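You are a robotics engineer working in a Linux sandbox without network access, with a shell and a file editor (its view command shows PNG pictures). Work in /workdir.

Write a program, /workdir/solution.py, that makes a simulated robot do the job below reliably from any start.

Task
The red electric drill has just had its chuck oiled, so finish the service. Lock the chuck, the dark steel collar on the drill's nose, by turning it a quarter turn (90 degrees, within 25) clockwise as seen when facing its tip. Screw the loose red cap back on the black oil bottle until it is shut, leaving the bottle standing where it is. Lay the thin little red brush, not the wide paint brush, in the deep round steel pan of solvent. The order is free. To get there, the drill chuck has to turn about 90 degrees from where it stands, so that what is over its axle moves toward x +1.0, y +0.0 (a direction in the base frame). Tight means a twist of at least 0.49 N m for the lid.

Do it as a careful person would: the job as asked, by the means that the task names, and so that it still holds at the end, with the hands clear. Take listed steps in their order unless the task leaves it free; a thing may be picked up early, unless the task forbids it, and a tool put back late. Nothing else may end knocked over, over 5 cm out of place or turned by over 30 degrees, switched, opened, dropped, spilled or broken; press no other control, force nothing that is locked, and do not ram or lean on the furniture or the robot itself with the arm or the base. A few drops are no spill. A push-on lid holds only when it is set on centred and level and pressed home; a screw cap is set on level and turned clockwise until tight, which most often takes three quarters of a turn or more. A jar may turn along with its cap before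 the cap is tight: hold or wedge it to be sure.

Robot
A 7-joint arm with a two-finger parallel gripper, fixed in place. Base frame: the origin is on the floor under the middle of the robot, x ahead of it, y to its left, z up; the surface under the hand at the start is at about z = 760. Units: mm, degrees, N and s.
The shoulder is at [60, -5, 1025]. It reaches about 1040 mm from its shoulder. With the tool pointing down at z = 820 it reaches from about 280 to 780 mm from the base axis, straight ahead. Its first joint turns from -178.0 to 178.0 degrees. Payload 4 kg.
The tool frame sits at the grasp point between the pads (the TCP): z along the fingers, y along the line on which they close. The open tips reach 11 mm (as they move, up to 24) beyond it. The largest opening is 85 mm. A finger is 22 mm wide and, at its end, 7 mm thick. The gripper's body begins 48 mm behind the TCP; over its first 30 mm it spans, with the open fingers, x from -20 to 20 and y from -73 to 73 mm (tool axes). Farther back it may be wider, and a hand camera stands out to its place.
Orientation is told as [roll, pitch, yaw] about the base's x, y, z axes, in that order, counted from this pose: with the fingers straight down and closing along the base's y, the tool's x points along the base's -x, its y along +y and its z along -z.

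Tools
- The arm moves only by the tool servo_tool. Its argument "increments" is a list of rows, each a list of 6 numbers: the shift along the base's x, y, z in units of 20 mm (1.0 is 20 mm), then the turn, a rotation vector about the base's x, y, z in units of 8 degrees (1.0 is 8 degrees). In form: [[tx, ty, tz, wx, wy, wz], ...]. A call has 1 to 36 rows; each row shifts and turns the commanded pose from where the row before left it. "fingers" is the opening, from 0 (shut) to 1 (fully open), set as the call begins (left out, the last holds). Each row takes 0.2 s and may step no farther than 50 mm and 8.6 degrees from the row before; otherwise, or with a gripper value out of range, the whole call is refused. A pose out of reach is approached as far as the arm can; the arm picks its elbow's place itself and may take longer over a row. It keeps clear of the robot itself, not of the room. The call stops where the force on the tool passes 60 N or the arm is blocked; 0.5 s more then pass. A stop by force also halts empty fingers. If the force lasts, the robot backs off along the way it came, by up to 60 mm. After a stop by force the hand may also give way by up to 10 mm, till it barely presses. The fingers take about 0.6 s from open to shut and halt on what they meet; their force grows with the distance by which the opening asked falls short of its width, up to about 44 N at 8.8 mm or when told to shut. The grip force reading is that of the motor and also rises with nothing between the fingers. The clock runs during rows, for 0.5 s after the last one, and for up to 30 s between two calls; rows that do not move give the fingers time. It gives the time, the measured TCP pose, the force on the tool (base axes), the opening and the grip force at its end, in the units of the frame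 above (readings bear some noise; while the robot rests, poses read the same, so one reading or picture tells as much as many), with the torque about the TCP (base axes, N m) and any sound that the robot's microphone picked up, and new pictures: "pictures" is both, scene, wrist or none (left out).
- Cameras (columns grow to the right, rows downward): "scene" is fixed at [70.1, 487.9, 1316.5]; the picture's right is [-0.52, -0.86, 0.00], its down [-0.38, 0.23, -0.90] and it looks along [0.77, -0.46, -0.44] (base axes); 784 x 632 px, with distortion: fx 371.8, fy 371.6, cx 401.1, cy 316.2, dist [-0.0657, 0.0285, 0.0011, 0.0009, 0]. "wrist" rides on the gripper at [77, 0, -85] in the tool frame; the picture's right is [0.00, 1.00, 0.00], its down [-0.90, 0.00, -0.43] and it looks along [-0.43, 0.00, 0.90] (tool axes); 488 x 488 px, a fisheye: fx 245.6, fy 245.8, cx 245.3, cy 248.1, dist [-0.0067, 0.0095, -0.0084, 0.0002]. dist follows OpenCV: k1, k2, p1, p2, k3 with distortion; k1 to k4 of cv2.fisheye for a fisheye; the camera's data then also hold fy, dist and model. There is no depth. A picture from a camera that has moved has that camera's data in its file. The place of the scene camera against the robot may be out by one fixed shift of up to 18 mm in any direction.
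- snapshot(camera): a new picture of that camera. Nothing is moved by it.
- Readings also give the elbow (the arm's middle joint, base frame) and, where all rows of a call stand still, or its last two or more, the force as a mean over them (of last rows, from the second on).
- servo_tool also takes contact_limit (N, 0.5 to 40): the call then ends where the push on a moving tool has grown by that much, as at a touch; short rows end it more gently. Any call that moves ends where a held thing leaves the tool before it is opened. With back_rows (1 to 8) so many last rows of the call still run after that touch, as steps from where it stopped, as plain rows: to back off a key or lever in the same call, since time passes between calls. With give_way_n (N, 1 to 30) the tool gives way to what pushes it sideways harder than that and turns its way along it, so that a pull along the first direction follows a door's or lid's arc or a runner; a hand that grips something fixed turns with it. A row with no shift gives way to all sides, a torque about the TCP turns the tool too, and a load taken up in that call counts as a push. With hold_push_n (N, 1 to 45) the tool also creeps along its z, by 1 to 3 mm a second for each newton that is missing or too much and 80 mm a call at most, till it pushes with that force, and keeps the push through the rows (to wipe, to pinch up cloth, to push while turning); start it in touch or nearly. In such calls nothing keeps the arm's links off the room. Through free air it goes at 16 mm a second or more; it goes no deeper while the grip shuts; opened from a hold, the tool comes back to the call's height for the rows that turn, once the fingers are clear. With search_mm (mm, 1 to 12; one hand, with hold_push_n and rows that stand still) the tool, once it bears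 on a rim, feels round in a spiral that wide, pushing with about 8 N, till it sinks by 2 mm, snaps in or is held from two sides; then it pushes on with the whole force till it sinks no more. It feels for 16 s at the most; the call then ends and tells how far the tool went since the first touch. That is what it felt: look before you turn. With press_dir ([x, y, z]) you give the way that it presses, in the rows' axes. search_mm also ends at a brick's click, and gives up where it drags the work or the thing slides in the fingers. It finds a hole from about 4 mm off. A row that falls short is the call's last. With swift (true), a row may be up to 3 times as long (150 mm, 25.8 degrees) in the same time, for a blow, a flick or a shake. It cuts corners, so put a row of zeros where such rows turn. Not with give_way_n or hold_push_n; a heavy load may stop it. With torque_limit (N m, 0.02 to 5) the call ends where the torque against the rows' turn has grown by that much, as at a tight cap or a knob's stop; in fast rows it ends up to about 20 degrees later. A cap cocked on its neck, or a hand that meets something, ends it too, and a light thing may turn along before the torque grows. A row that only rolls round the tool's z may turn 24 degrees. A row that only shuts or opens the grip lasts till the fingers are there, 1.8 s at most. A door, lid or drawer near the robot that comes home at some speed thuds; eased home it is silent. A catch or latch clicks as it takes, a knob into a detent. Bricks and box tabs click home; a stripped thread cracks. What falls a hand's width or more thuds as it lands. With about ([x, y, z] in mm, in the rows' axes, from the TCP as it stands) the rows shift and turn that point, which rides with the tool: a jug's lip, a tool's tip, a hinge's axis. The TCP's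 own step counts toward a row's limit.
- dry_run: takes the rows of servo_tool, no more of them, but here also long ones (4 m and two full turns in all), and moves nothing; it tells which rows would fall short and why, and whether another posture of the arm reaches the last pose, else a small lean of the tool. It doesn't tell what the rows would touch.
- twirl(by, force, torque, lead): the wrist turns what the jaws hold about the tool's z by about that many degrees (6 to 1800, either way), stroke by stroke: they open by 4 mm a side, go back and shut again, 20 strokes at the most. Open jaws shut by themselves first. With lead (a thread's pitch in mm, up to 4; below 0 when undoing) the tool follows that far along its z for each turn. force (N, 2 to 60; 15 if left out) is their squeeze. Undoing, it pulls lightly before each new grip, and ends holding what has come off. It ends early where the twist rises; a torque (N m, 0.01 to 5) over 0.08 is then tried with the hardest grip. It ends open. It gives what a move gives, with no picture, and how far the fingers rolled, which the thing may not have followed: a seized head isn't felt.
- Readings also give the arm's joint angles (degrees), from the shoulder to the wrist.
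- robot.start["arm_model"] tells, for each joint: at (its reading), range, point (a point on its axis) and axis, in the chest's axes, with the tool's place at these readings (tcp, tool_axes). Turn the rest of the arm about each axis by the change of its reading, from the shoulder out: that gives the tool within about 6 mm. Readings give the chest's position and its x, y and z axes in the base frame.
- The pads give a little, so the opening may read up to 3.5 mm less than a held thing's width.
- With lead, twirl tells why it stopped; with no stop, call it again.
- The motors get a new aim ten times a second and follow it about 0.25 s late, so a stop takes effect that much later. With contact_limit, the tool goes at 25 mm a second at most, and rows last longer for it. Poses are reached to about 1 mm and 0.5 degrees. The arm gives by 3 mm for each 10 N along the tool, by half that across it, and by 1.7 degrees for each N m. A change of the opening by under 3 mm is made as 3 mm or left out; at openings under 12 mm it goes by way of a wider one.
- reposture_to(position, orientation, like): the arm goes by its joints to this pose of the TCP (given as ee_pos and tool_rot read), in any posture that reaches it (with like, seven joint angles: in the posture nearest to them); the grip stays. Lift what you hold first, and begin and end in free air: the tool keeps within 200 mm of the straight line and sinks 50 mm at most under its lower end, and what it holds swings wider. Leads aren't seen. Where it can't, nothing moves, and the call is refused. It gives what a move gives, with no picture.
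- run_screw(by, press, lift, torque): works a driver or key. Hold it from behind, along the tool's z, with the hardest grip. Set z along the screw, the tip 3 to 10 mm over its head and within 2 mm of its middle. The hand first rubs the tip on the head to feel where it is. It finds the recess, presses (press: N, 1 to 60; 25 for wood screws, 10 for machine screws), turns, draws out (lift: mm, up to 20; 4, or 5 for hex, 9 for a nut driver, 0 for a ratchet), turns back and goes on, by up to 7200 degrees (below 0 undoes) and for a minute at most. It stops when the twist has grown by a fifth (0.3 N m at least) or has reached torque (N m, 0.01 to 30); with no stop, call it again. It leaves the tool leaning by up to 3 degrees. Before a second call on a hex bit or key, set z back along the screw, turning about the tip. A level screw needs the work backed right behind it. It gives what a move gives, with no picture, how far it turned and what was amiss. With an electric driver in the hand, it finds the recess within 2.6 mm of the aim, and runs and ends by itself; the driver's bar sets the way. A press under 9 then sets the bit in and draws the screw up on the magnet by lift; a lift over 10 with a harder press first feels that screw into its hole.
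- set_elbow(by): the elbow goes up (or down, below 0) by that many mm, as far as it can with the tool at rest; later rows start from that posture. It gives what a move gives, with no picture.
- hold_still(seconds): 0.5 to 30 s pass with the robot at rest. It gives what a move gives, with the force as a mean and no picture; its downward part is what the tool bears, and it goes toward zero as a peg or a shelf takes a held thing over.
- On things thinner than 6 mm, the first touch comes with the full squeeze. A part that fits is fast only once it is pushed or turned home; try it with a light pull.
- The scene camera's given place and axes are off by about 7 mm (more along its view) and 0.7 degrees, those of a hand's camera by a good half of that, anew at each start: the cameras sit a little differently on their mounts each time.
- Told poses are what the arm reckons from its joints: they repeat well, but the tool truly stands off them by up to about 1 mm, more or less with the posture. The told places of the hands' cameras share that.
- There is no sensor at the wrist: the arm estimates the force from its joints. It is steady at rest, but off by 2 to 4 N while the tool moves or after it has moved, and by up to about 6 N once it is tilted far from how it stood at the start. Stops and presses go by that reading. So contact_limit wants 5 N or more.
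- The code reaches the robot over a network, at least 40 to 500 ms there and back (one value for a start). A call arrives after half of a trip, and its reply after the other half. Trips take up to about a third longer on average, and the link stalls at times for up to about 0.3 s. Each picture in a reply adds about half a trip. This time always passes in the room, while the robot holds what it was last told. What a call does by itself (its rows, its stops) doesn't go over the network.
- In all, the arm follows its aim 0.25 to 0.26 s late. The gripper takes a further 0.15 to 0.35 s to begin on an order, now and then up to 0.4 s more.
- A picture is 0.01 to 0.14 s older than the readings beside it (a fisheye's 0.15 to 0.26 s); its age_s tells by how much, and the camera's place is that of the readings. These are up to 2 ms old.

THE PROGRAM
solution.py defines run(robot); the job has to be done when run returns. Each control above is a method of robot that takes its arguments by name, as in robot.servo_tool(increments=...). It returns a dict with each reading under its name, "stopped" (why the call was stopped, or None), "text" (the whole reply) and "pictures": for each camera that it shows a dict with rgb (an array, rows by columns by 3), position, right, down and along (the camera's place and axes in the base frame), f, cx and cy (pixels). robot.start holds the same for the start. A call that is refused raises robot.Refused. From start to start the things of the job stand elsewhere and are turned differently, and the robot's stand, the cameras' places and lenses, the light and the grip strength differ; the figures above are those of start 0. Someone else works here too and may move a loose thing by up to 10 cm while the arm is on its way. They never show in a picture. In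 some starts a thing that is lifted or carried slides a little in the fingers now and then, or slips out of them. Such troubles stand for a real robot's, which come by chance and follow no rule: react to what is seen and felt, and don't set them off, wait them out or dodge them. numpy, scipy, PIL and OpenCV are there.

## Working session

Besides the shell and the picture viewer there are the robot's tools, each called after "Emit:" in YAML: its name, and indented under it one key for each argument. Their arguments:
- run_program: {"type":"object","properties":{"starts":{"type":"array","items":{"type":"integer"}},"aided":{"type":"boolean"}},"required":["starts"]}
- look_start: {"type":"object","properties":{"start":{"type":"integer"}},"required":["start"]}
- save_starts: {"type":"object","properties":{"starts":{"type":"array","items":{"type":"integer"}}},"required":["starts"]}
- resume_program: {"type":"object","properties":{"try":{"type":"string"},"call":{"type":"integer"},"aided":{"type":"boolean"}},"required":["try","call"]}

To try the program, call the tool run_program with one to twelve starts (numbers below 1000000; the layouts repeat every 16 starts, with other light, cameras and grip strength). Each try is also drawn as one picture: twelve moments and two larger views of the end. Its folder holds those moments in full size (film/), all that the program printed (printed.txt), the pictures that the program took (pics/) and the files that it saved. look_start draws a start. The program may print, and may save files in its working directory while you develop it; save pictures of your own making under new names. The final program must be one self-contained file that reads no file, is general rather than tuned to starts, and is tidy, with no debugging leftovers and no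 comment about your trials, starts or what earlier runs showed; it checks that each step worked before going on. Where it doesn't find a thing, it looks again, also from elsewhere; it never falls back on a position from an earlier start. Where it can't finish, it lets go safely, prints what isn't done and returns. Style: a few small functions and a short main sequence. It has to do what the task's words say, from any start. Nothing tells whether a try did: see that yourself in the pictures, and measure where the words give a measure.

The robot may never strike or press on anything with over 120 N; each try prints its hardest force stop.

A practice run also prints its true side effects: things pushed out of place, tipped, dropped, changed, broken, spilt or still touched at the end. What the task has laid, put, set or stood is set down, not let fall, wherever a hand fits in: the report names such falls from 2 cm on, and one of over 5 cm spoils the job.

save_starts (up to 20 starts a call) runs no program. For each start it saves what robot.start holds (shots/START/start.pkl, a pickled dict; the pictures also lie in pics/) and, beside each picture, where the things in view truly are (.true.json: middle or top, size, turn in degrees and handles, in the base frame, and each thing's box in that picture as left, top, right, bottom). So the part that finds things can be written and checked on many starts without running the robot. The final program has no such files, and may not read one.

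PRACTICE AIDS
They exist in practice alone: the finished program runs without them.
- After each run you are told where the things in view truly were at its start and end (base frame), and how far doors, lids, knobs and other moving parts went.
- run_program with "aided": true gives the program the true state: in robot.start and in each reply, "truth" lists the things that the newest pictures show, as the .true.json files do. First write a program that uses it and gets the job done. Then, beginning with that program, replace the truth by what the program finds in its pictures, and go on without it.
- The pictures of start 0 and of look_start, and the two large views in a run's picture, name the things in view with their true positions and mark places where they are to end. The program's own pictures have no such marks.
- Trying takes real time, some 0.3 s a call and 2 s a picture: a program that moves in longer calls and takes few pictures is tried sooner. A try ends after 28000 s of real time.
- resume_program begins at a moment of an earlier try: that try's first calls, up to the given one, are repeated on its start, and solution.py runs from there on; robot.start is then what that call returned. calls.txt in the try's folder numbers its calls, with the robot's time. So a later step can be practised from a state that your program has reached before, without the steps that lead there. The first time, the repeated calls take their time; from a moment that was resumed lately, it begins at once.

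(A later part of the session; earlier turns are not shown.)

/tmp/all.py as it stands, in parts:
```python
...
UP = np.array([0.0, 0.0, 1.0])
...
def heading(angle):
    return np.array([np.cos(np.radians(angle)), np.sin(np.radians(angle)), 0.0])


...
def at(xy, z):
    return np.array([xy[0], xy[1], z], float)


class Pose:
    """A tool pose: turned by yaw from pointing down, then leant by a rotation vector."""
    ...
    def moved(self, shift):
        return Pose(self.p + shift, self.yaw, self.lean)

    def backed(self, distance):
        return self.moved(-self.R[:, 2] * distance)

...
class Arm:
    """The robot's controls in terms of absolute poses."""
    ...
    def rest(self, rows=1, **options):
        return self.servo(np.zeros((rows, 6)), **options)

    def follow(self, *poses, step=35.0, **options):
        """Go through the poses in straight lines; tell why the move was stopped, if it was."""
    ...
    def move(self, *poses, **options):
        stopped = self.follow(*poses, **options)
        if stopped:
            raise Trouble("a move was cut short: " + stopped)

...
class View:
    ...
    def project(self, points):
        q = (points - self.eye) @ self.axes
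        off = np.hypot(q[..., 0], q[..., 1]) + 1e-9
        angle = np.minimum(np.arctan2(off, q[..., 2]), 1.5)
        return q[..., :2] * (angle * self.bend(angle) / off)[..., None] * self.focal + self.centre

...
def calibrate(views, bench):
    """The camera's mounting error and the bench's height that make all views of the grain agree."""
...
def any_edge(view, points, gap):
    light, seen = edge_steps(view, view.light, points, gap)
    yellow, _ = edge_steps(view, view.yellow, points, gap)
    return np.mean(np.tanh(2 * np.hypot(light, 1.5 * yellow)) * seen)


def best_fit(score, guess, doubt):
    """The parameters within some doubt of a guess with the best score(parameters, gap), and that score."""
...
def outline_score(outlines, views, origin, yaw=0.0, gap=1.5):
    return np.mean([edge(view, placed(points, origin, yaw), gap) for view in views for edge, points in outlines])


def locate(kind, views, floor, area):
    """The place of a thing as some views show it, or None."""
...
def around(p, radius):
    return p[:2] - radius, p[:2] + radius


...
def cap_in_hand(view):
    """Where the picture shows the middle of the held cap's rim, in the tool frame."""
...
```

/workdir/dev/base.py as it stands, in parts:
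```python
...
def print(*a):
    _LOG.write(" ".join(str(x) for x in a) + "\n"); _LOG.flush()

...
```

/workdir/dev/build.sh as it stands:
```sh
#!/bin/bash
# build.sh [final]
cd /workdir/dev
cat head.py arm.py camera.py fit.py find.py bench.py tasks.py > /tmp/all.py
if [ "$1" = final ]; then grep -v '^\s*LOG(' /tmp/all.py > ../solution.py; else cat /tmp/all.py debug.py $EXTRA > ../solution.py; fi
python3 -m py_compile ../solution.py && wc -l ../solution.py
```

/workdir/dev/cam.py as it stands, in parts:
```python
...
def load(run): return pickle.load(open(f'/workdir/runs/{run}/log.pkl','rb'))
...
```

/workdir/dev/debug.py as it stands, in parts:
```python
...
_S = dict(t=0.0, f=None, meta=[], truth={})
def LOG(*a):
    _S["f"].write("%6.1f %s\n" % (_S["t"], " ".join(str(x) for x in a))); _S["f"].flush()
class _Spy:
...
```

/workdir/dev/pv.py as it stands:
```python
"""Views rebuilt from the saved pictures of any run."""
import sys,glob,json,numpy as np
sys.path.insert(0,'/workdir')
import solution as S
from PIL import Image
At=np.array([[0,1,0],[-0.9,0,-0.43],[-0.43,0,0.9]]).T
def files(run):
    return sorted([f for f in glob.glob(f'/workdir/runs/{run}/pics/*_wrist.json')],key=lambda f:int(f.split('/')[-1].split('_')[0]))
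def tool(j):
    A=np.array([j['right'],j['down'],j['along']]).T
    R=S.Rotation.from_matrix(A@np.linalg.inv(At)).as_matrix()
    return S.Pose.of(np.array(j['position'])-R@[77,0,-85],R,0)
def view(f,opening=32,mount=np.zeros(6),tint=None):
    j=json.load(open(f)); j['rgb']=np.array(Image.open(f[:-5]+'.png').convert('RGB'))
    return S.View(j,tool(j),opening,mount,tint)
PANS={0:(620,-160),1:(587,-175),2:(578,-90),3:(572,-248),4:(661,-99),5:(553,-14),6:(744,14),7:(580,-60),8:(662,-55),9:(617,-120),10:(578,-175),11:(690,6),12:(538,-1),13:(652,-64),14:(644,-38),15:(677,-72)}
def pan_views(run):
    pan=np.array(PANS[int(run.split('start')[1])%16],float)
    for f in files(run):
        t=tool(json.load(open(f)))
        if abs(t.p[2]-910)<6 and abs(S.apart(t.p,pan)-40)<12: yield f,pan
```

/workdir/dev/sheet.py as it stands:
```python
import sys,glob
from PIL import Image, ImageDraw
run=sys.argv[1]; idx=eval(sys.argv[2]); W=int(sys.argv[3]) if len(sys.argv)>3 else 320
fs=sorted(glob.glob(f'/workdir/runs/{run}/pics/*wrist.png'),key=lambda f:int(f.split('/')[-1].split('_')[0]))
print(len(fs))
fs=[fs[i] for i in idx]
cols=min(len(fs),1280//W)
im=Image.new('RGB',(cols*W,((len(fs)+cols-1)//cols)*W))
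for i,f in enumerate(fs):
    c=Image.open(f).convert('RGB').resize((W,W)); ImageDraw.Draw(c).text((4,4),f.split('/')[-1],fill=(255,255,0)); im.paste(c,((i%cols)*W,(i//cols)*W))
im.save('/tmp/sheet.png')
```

```bash
cd /workdir && dev/build.sh >/dev/null && cat > dev/neck.py <<'EOF'
import sys; sys.path.insert(0,'/workdir/dev')
from pv import *
import cv2
S.LOG=lambda *a:None
run=sys.argv[1]
F=files(run)
V=[view(f,85) for f in F[1:7]]; tint=V[0].tint
V=[view(f,85,tint=tint) for f in F[1:7]]
mount,floor,n=S.calibrate(V,760.)
print(mount.round(2),floor,n)
W=[view(f,85,mount,tint) for f in F[7:11]]
exp=S.locate(S.BOTTLE,V,floor,S.WORK_AREA)
place=S.locate(S.BOTTLE,W,floor,S.around(exp.p,130)); print(exp,place)
top,score=S.best_fit(lambda q,gap:S.outline_score([(S.any_edge,S.NECK_SHAPE)],W,q,gap=gap),place.p+S.UP*S.NECK_HEIGHT,(3,3,5)); print(top,score)
tiles=[]
for f,w in zip(F[7:11],W):
    one,s=S.best_fit(lambda q,gap:S.any_edge(w,S.NECK_SHAPE+S.at(q,top[2]),gap),top[:2],(5,5)); print(one.round(2),round(s,2),round(w.tool.yaw),w.tool.lean.round())
    im=cv2.imread(f[:-5]+'.png'); c=w.project(top[None])[0].astype(int); K=6
    t=cv2.resize((255*(im[c[1]-50:c[1]+50,c[0]-50:c[0]+50]/255.)**0.6).astype(np.uint8),None,fx=K,fy=K,interpolation=cv2.INTER_CUBIC)
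    for p in w.project(S.NECK_SHAPE+top): cv2.circle(t,tuple(((p-c+50+0.5)*K).astype(int)),2,(0,255,0),-1)
    tiles.append(t)
cv2.imwrite('/tmp/n.png',np.vstack([np.hstack(tiles[:2]),np.hstack(tiles[2:])]))
EOF
python3 dev/neck.py 021_start73013
```

```text
[ 1.33  1.56 10.7  -0.16 -0.04 -0.04] 760.2211484957171 674
Place(p=array([627.64194243, 270.66360735, 760.2211485 ]), yaw=np.float64(-9.995873874423985)) Place(p=array([626.9511428 , 270.90536611, 760.2211485 ]), yaw=np.float64(169.5231185608841))
[627.03410381 270.63262502 972.39925191] 0.5767712593078613
[626.12 270.87] 0.69 70 [ 0. -1.  0.]
[626.85 269.99] 0.62 161 [ 0. -0.  0.]
[627.5  270.64] 0.72 -110 [-0. -0.  0.]
[627.37 271.1 ] 0.53 -20 [ 1. -1.  0.]
```

View /tmp/n.png

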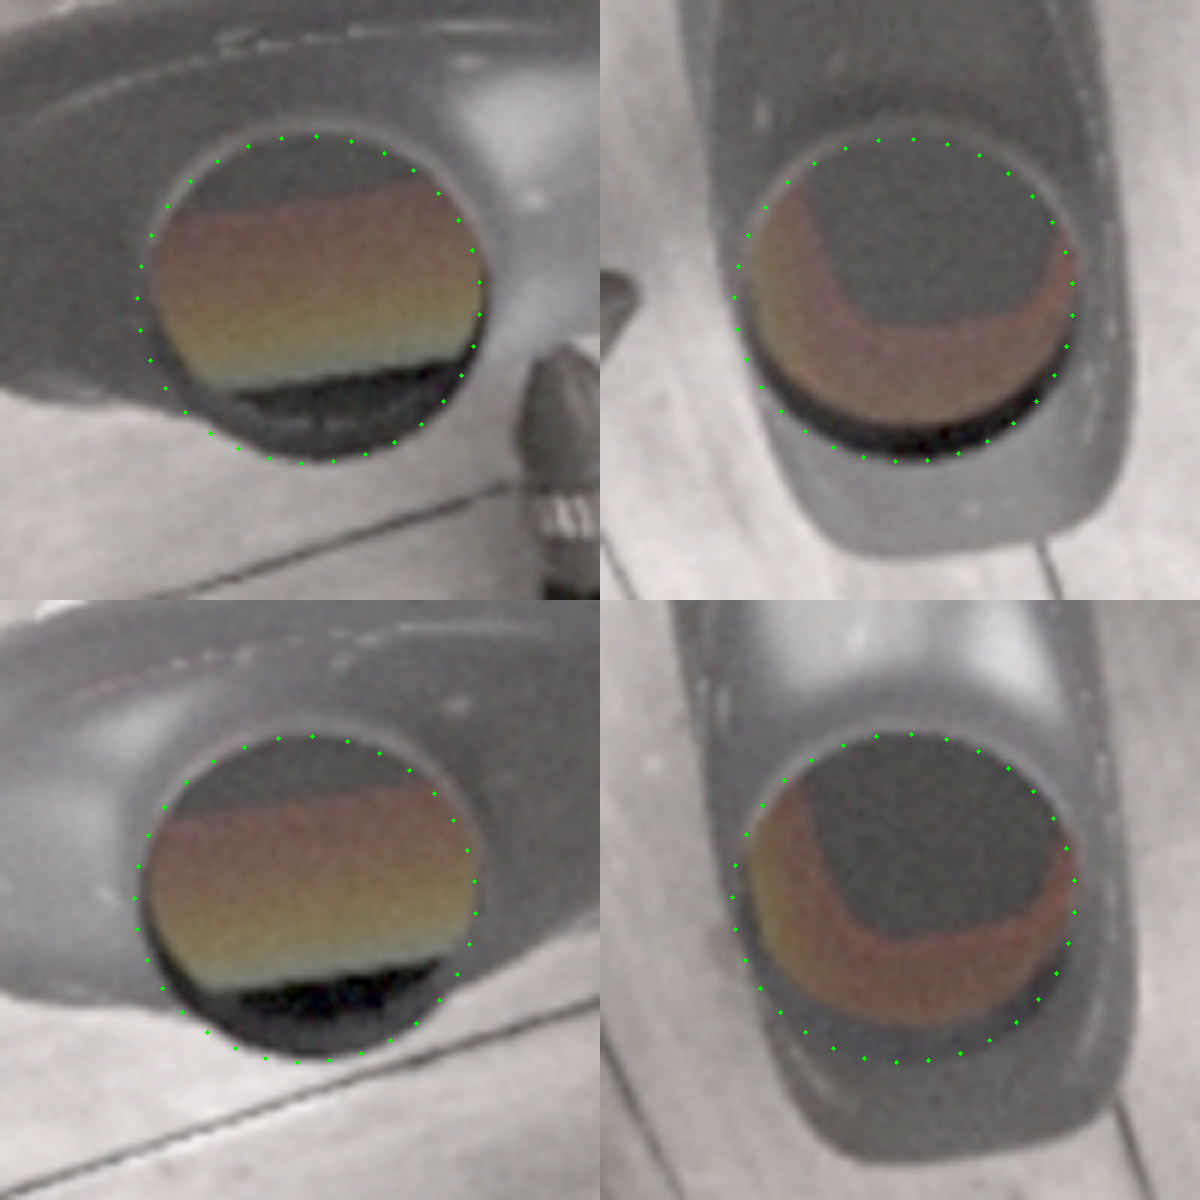

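```bash
cd /workdir && cat > dev/inhand.py <<'EOF'
import sys; sys.path.insert(0,'/workdir/dev')
from pv import *
import cv2
S.LOG=lambda *a:print('    ',*a)
run=sys.argv[1]
F=files(run)
tint=view(F[1],85).tint
V=[view(f,85,tint=tint) for f in F[1:7]]
mount,floor,n=S.calibrate(V,760.)
ks=[k for k,f in enumerate(F) if json.load(open(f))['position'][2]<880]; k=ks[0]
tiles=[]
for f in F[k:k+int(sys.argv[2])]:
    w=view(f,39,mount,tint)
    print(f[-16:],w.tool.p.round(1),round(w.tool.yaw,1),w.tool.lean.round(1),end=' ')
    try: rim=S.cap_in_hand(w)
    except Exception as e: print(e); continue
    im=cv2.imread(f[:-5]+'.png'); P=w.tool.p+(S.CAP_SHAPE*[1,1,-1]+rim)@w.tool.R.T; c=w.project(P).mean(0).astype(int); K=3
    t=cv2.resize(im[c[1]-66:c[1]+66,c[0]-66:c[0]+66],None,fx=K,fy=K,interpolation=cv2.INTER_CUBIC)
    for p in w.project(P): cv2.circle(t,tuple(((p-c+66+0.5)*K).astype(int)),1,(0,255,0),-1)
    tiles.append(t)
cv2.imwrite('/tmp/n.png',np.vstack([np.hstack(tiles[:3]),np.hstack(tiles[3:6])]))
EOF
python3 dev/inhand.py 021_start73013 28
```

```text
s/067_wrist.json [371.1 380.1 784.6] -54.3 [ 0.1  0.  -0. ]      in hand [-0.5 -0.1 24.1] 0.63
s/071_wrist.json [ 656.1  260.7 1034. ] -19.5 [ 0.4 -1.1  0. ]      in hand [-0.5 -0.1 24.2] 0.56
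s/074_wrist.json [ 627.7  271.4 1028.1] -19.4 [ 0.   0.1 -0. ]      in hand [-0.3 -0.1 24. ] 0.53
s/078_wrist.json [ 628.2  271.6 1007.2] -19.4 [ 0.   0.1 -0. ]      in hand [-0.3 -0.1 24. ] 0.52
s/081_wrist.json [ 628.5  271.9 1007.5] -19.9 [ 0.   0.1 -0. ]      in hand [-0.2 -0.1 24. ] 0.52
s/085_wrist.json [ 628.5  270.7 1007.7] -19.4 [ 0.1 -0.4  0. ]      in hand [-0.2 -0.1 23.9] 0.52
s/088_wrist.json [ 629.5  272.4 1007.6] -19.4 [ 0.   0.2 -0. ]      in hand [-0.3 -0.1 24. ] 0.52
s/092_wrist.json [ 626.5  271.1 1007.6] -19.9 [ 0.   0.2 -0. ]      in hand [-0.1 -0.1 23.9] 0.54
s/095_wrist.json [ 629.7  270.1 1007.6] -19.4 [ 0.1 -0.3  0. ]      in hand [-0.2 -0.1 23.9] 0.53
s/099_wrist.json [ 628.1  273.2 1007.5] -19.7 [ 0.  0. -0.]      in hand [-0.2 -0.1 24. ] 0.53
s/102_wrist.json [ 627.6  269.6 1007.6] -19.7 [ 0.  0. -0.]      in hand [-0.2 -0.1 23.9] 0.54
s/106_wrist.json [ 630.6  272.2 1007.7] -19.2 [ 0.1 -0.2  0. ]      in hand [-0.4 -0.1 24. ] 0.51
s/109_wrist.json [ 626.3  271.6 1007.5] -19.3 [ 0.1  0.3 -0. ]      in hand [-0.2 -0.1 23.9] 0.53
s/113_wrist.json [ 629.4  269.7 1007.6] -19.8 [-0.1 -0.4  0. ]      in hand [-0.3 -0.1 23.9] 0.52
s/116_wrist.json [ 629.5  273.4 1007.4] -19.3 [-0.1  0.1  0. ]      in hand [-0.2 -0.1 23.9] 0.52
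s/120_wrist.json [ 626.1  270.2 1007.5] -19.3 [ 0.1  0.  -0. ]      in hand [-0.3 -0.1 23.9] 0.51
s/123_wrist.json [ 631.1  270.3 1007.5] -19.8 [ 0.1 -0.   0. ]      in hand [-0.3 -0.1 23.9] 0.52
s/127_wrist.json [ 626.6  272.8 1007.3] -19.3 [ 0.1 -0.   0. ]      in hand [-0.3 -0.1 23.9] 0.52
s/130_wrist.json [ 628.3  268.9 1007.5] -19.3 [ 0.1  0.  -0. ]      in hand [-0.3 -0.1 23.9] 0.51
s/134_wrist.json [ 630.3  273.1 1007.4] -19.8 [ 0.1  0.2 -0. ]      in hand [-0.2 -0.1 23.8] 0.54
s/137_wrist.json [ 625.7  271.4 1007.6] -19.3 [ 0. -0.  0.]      in hand [-0.1 -0.1 23.8] 0.53
s/141_wrist.json [ 631.2  269.8 1007.3] -19.8 [ 0.  0. -0.]      in hand [-0.3 -0.1 23.7] 0.52
s/144_wrist.json [ 627.4  274.3 1007.3] -19.3 [ 0.  0. -0.]      in hand [-0.2 -0.1 23.6] 0.52
s/147_wrist.json [ 626.8  268.3 1007.2] -19.3 [ 0.   0.1 -0. ]      in hand [-0.3 -0.1 23.7] 0.52
s/151_wrist.json [ 631.3  271.6 1007.5] -19.8 [-0.2 -0.2  0. ]      in hand [-0.1 -0.  23.5] 0.56
s/154_wrist.json [ 626.3  272.8 1007.3] -19.3 [ 0.2 -0.1  0. ]      in hand [-0.2 -0.  23.7] 0.54
s/157_wrist.json [ 628.5  268.1 1007.2] -19.3 [-0.2 -0.1  0. ]      in hand [-0.2 -0.  23.6] 0.53
s/161_wrist.json [ 630.6  274.7 1007.3] -19.8 [ 0.2  0.  -0. ]      in hand [-0.3 -0.1 23.7] 0.51
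```

View /tmp/n.png

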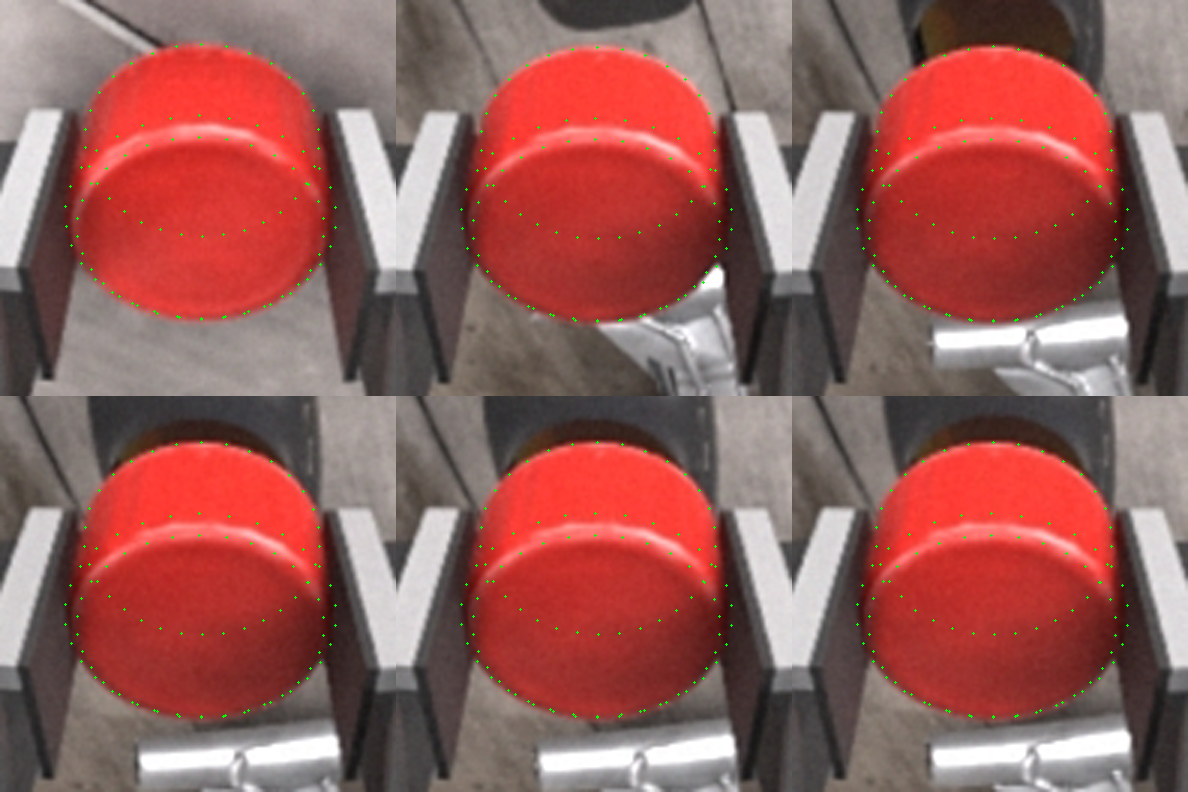

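```bash
cd /workdir && head -12 runs/022_start73013/log.txt | cut -c1-220; tail -25 runs/022_start73013/solution.py; cat runs/021_start73013/pics/074_wrist.json
```

```text
  99.8   [1] 1 {'pictures': 'wrist'} p [626.6, 270.8, 1029.4] [0.0, 0.1, -19.3] F [-0.6, 0.4, 0.0] Tz -0.06 w 39.5 g 31.8 j7 133.6  
  99.8 # [{'name': 'motor oil bottle', 'centre': [627.0, 270.0, 871.0], 'size': [117.0, 58.0, 223.0], 'yaw': -10.0, 'tilt': 0, 'foot_top_z': [760.0, 983.0]}, {'name': 'lid', 'centre': [627.0, 270.0, 1015.0], 'size': [40.
 103.4   [2] 13 {'contact_limit': 6} p [626.7, 268.8, 1008.7] [0.2, 0.1, -19.3] F [-0.9, 0.5, -1.4] Tz -0.05 w 39.5 g 31.7 j7 133.6 stopped in row 13: the force on the tool changed by as much as was ask 
 105.8   [3] 9 {'contact_limit': 6} p [625.4, 269.3, 1008.8] [-0.2, -0.2, -19.3] F [-1.2, 1.2, 0.1] Tz 0.09 w 39.5 g 30.8 j7 133.3 stopped in row 8: the force on the tool changed by as much as was aske 
 108.2   [4] 9 {'contact_limit': 6} p [627.3, 268.6, 1009.0] [-0.2, -0.2, -19.3] F [-2.3, -0.9, 1.0] Tz -0.02 w 39.5 g 31.0 j7 133.4 stopped in row 9: the force on the tool changed by as much as was aske 
 110.7   [5] 9 {'contact_limit': 6} p [627.0, 268.8, 1008.9] [0.1, 0.4, -19.3] F [-0.7, 0.0, 0.8] Tz -0.06 w 39.5 g 31.4 j7 133.5 stopped in row 9: the force on the tool changed by as much as was aske 
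 113.2   [6] 9 {'contact_limit': 6} p [627.7, 268.8, 1008.6] [-0.1, -0.3, -19.3] F [-0.3, -0.2, -0.2] Tz 0.01 w 39.5 g 31.3 j7 133.3 stopped in row 9: the force on the tool changed by as much as was aske 
 115.7   [7] 9 {'contact_limit': 6} p [627.8, 268.5, 1008.5] [0.3, 0.0, -19.3] F [-0.2, 0.1, 1.0] Tz 0.03 w 39.5 g 31.5 j7 133.4 stopped in row 9: the force on the tool changed by as much as was aske 
 118.3   [8] 9 {'contact_limit': 6} p [629.4, 268.9, 1008.6] [0.0, 0.0, -19.3] F [-0.4, -0.3, 0.2] Tz 0.07 w 39.5 g 31.5 j7 133.4 stopped in row 9: the force on the tool changed by as much as was aske 
 118.3 # ..(-0.5,-1.5) ..(-1.8,-1.0) ..(0.1,-1.7) ..(-0.2,-1.5) ..(0.5,-1.5) ..(0.6,-1.8) ..(2.2,-1.4)
 121.0   [9] 10 {'contact_limit': 6} p [625.5, 269.9, 1008.4] [0.3, -0.3, -19.3] F [0.2, 2.0, 0.0] Tz 0.01 w 39.5 g 31.2 j7 133.0 stopped in row 10: the force on the tool changed by as much as was ask 
 123.6   [10] 10 {'contact_limit': 6} p [625.7, 269.3, 1009.0] [-0.4, 0.1, -19.3] F [-0.1, -0.1, 0.0] Tz 0.04 w 39.5 g 31.3 j7 133.0 stopped in row 9: the force on the tool changed by as much as was aske 
    except Exception:
        LOG(traceback.format_exc()); raise
    finally:
        pickle.dump(_S["meta"], open("meta.pkl", "wb"))

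def run(robot):
    _S["f"] = open("log.txt", "w"); robot = _Spy(robot)
    arm = Arm(robot); yaw = arm.pose.yaw
    try:
        arm.rest(pictures="wrist")
        LOG("#", [t for t in arm.reply.get("truth", []) if t["name"] in ("lid", "motor oil bottle")], arm.reply["tool_rot"])
        for dy in np.arange(-1.5, 1.6, 0.5):
            row = []
            for dx in np.arange(-1.5, 1.6, 0.5):
                seated = Pose((627.2 + dx, 270.3 + dy, 992.5), yaw)
                above = seated.backed(22)
                clear = arm.pose.backed(max(above.p[2] - arm.pose.p[2], 0))
                arm.follow(clear, above, seated.backed(7), step=3, contact_limit=6)
                p = arm.pose.p
                row.append("%s(%.1f,%.1f)" % ("IN" if p[2] < 1003 else "..", p[0] - 627.2, p[1] - 270.3))
            LOG("#", *row)
        arm.move(arm.pose.backed(30), step=3, pictures="wrist")
        LOG("#", [t for t in arm.reply.get("truth", []) if t["name"] in ("lid", "motor oil bottle")])
    except Exception:
        LOG(traceback.format_exc())
{"position": [555.2, 296.9, 1113.2], "right": [0.3319, 0.9433, -0.0], "down": [0.8519, -0.2997, 0.4296], "along": [0.4053, -0.1426, -0.903], "f": 245.6, "cx": 245.3, "cy": 248.1, "fy": 245.8, "dist": [-0.0067, 0.0095, -0.0084, 0.0002], "model": "fisheye", "age_s": 0.232}
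```

```bash
cd /workdir && cat > dev/x6.py <<'EOF'

def run(robot):
    _S["f"] = open("log.txt", "w"); robot = _Spy(robot)
    arm = Arm(robot); yaw = arm.pose.yaw
    def st():
        T = {t["name"]: t for t in arm.reply.get("truth", [])}
        return [(T[n]["centre"][:2], T[n]["yaw"], T[n]["tilt"]) for n in ("motor oil bottle", "lid") if n in T]
    try:
        for r, angle in [(1.6, a) for a in range(0, 360, 90)] + [(2.5, a) for a in range(45, 360, 90)]:
            seated = Pose(np.array([626.4, 271.0, 993.5]) + heading(angle) * r, yaw)
            arm.move(seated.backed(24), step=4)
            arm.follow(seated.backed(-3), step=3, contact_limit=6)
            z0 = arm.pose.p[2]
            s = arm.rest(4, hold_push_n=8, search_mm=4, pictures="wrist")
            LOG("#", r, angle, "z0 %.1f" % z0, arm.pose.p.round(1), s, st(), arm.reply["text"][:300].replace("\n", " "))
            arm.move(arm.pose.moved(UP * (1020 - arm.pose.p[2])), step=4)
        arm.rest(pictures="wrist"); LOG("#", st())
    except Exception:
        LOG(traceback.format_exc())
EOF
EXTRA=x6.py dev/build.sh
```

```text
1026 ../solution.py
```

Emit:
resume_program:
  try: "021_start73013"
  call: 59
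  aided: true

```text
start 73013: the program ran to its end; ended at 270 s after 33 calls; force stops 0; side effects: motor oil/cap is still touched; picture: runs/024_start73013/film.png
truly, at the start (base frame, mm): drill chuck middle [600.0, 381.0, 793.0], turned to -0.0 degrees (shut 0.0, open 360.0); motor oil bottle middle [627.0, 270.0, 871.0], turned -10.0 degrees; small grease brush middle [360.0, 319.0, 765.0], turned -13.0 degrees; parts wash pan middle [553.0, -14.0, 798.0], turned -75.0 degrees; lid middle [370.0, 380.0, 771.0], turned -90.0 degrees
truly, at the end (base frame, mm): drill chuck middle [600.0, 381.0, 793.0], turned to -0.0 degrees (shut 0.0, open 360.0); motor oil bottle middle [625.0, 259.0, 871.0], turned -9.0 degrees; small grease brush middle [413.0, 261.0, 765.0], turned -13.0 degrees; parts wash pan middle [553.0, -14.0, 798.0], turned -75.0 degrees; lid middle [629.0, 272.0, 1000.0], turned -55.0 degrees; electric drill middle [552.0, 503.0, 793.0], turned -90.0 degrees; drill trigger middle [554.0, 534.0, 777.0], slid to -0.0 (shut 0.0, open 6.0); black wire offcut middle [544.0, 567.0, 785.0]; dark grey wire offcut middle [511.0, 574.0, 781.0]
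truly, parts that move: drill chuck turns from 0 (shut) to 360 (open) degrees: -0 at the start, -0 to -0 on the way, -0 at the end; drill trigger slides from 0 (shut) to 6 (open) mm: -0 at the start, -0 to -0 on the way, -0 at the end
```

```bash
cd /workdir && grep '#' runs/024_start73013/log.txt | cut -c1-520
```

```text
 111.7 # 1.6 0 z0 1008.8 [627.7 266.4 993.3] stopped in row 4: it sank and bears again, or is held from two sides; the commanded pose is now the measured one [([629.0, 265.0], -10.0, 0), ([629.0, 265.0], -56.0, 0)] time_s: 111.7 ee_pos: [627.7, 266.4, 993.3] tool_rot: [-0.1, 0.0, -20.0] contact_force: [-2.1, 0.0, -0.4] mean force: [-2.08, 0.1, 6.7] torque: [0.06, -0.31, -0.05] width: 39.5 gripper_force: 32.1 joint angles: [22.9, 48.4, -6.4, 42.2, 4.8, 89.6, 132.8] elbow: [352.1, 117.1, 1304.7] joints allow a t
 134.3 # 1.6 90 z0 1008.7 [ 627.6  275.1 1008.7] None [([627.0, 264.0], -10.0, 0), ([629.0, 274.0], -54.0, 0)] time_s: 134.3 ee_pos: [627.6, 275.1, 1008.7] tool_rot: [0.3, -0.3, -18.6] contact_force: [-2.1, 2.3, 7.7] mean force: [-0.67, 0.27, 7.66] torque: [-0.28, -0.32, 0.05] width: 39.5 gripper_force: 32.2 joint angles: [23.3, 48.8, -7.7, 38.7, 5.8, 92.3, 133.2] elbow: [352.0, 120.0, 1302.9] joints allow a
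 156.2 # 1.6 180 z0 1008.6 [ 616.3  272.5 1008.9] None [([625.0, 265.0], -10.0, 1), ([617.0, 272.0], -56.0, 1)] time_s: 156.2 ee_pos: [616.3, 272.5, 1008.9] tool_rot: [0.3, -1.0, -19.8] contact_force: [2.5, -1.1, 6.9] mean force: [-0.63, 0.4, 7.57] torque: [-0.09, -0.24, 0.05] width: 39.5 gripper_force: 32.1 joint angles: [23.2, 46.0, -8.6, 44.4, 6.7, 89.1, 131.0] elbow: [340.2, 114.0, 1318.0] joints allow a 
 178.4 # 1.6 270 z0 1008.5 [ 627.5  272.2 1009.6] None [([629.0, 266.0], -10.0, 2), ([628.0, 271.0], -55.0, 1)] time_s: 178.4 ee_pos: [627.5, 272.2, 1009.6] tool_rot: [-0.1, -0.1, -19.1] contact_force: [-4.0, -1.7, 8.8] mean force: [-1.15, 0.42, 7.4] torque: [-0.25, -0.32, -0.14] width: 39.5 gripper_force: 32.0 joint angles: [22.7, 49.1, -9.5, 38.2, 7.3, 93.1, 132.4] elbow: [355.1, 117.1, 1301.0] joints allow
 200.6 # 2.5 45 z0 1008.2 [ 629.8  274.9 1007.9] None [([625.0, 262.0], -9.0, 0), ([631.0, 274.0], -55.0, 1)] time_s: 200.6 ee_pos: [629.8, 274.9, 1007.9] tool_rot: [0.2, -0.1, -19.0] contact_force: [-2.5, -0.2, 7.0] mean force: [-1.22, 0.72, 7.51] torque: [0.06, -0.29, -0.03] width: 39.5 gripper_force: 31.6 joint angles: [22.5, 49.6, -10.4, 37.5, 7.9, 93.1, 132.2] elbow: [358.1, 117.2, 1297.9] joints allow
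 222.7 # 2.5 135 z0 1008.0 [ 627.1  274.6 1007.8] None [([625.0, 262.0], -9.0, 0), ([628.0, 274.0], -54.0, 1)] time_s: 222.7 ee_pos: [627.1, 274.6, 1007.8] tool_rot: [0.1, 0.0, -18.9] contact_force: [-1.9, 1.7, 6.5] mean force: [-1.17, 0.41, 7.31] torque: [-0.2, -0.3, 0.03] width: 39.5 gripper_force: 31.3 joint angles: [22.2, 49.2, -11.3, 38.4, 8.4, 92.9, 131.9] elbow: [355.7, 114.8, 1300.2] joints allow a t
 245.0 # 2.5 225 z0 1007.9 [ 627.8  271.1 1007.8] None [([625.0, 261.0], -9.0, 0), ([628.0, 270.0], -54.0, 0)] time_s: 245.0 ee_pos: [627.8, 271.1, 1007.8] tool_rot: [0.4, 0.2, -18.8] contact_force: [-1.5, 2.3, 6.8] mean force: [-0.98, 0.12, 7.61] torque: [-0.23, -0.08, -0.03] width: 39.5 gripper_force: 31.9 joint angles: [21.4, 49.0, -12.2, 39.0, 8.8, 92.5, 132.1] elbow: [356.8, 109.9, 1302.1] joints allow 
 267.1 # 2.5 315 z0 1007.6 [ 627.3  272.6 1008.3] None [([626.0, 262.0], -10.0, 1), ([628.0, 272.0], -55.0, 1)] time_s: 267.1 ee_pos: [627.3, 272.6, 1008.3] tool_rot: [0.0, -0.3, -19.9] contact_force: [-3.0, -0.3, 8.2] mean force: [-0.74, 0.11, 7.62] torque: [-0.18, -0.42, -0.02] width: 39.5 gripper_force: 31.9 joint angles: [21.8, 49.1, -12.5, 38.8, 9.6, 92.6, 130.5] elbow: [355.9, 112.9, 1301.1] joints allo
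 269.5 # [([625.0, 259.0], -9.0, 0), ([629.0, 272.0], -55.0, 1)]
```

```bash
cd /workdir && cat > /tmp/q.py <<'EOF'
import sys; sys.path.insert(0,'/workdir/dev')
from pv import *
F=files('021_start73013')
for i,f in enumerate(F):
    t=tool(json.load(open(f)))
    if t.p[2]<900: print(i,f[-16:],t.p.round(),round(t.yaw))
EOF
python3 /tmp/q.py
```

```text
11 s/045_wrist.json [369. 379. 860.] -144
12 s/067_wrist.json [371. 380. 785.] -54
50 s/205_wrist.json [359. 414. 859.] -66
51 s/219_wrist.json [359. 414. 785.] 24
118 s/492_wrist.json [393. 268. 892.] -14
```

```bash
cd /workdir && python3 dev/sheet.py 021_start73013 "[11,50,12,51]" 640
```

```text
121
```

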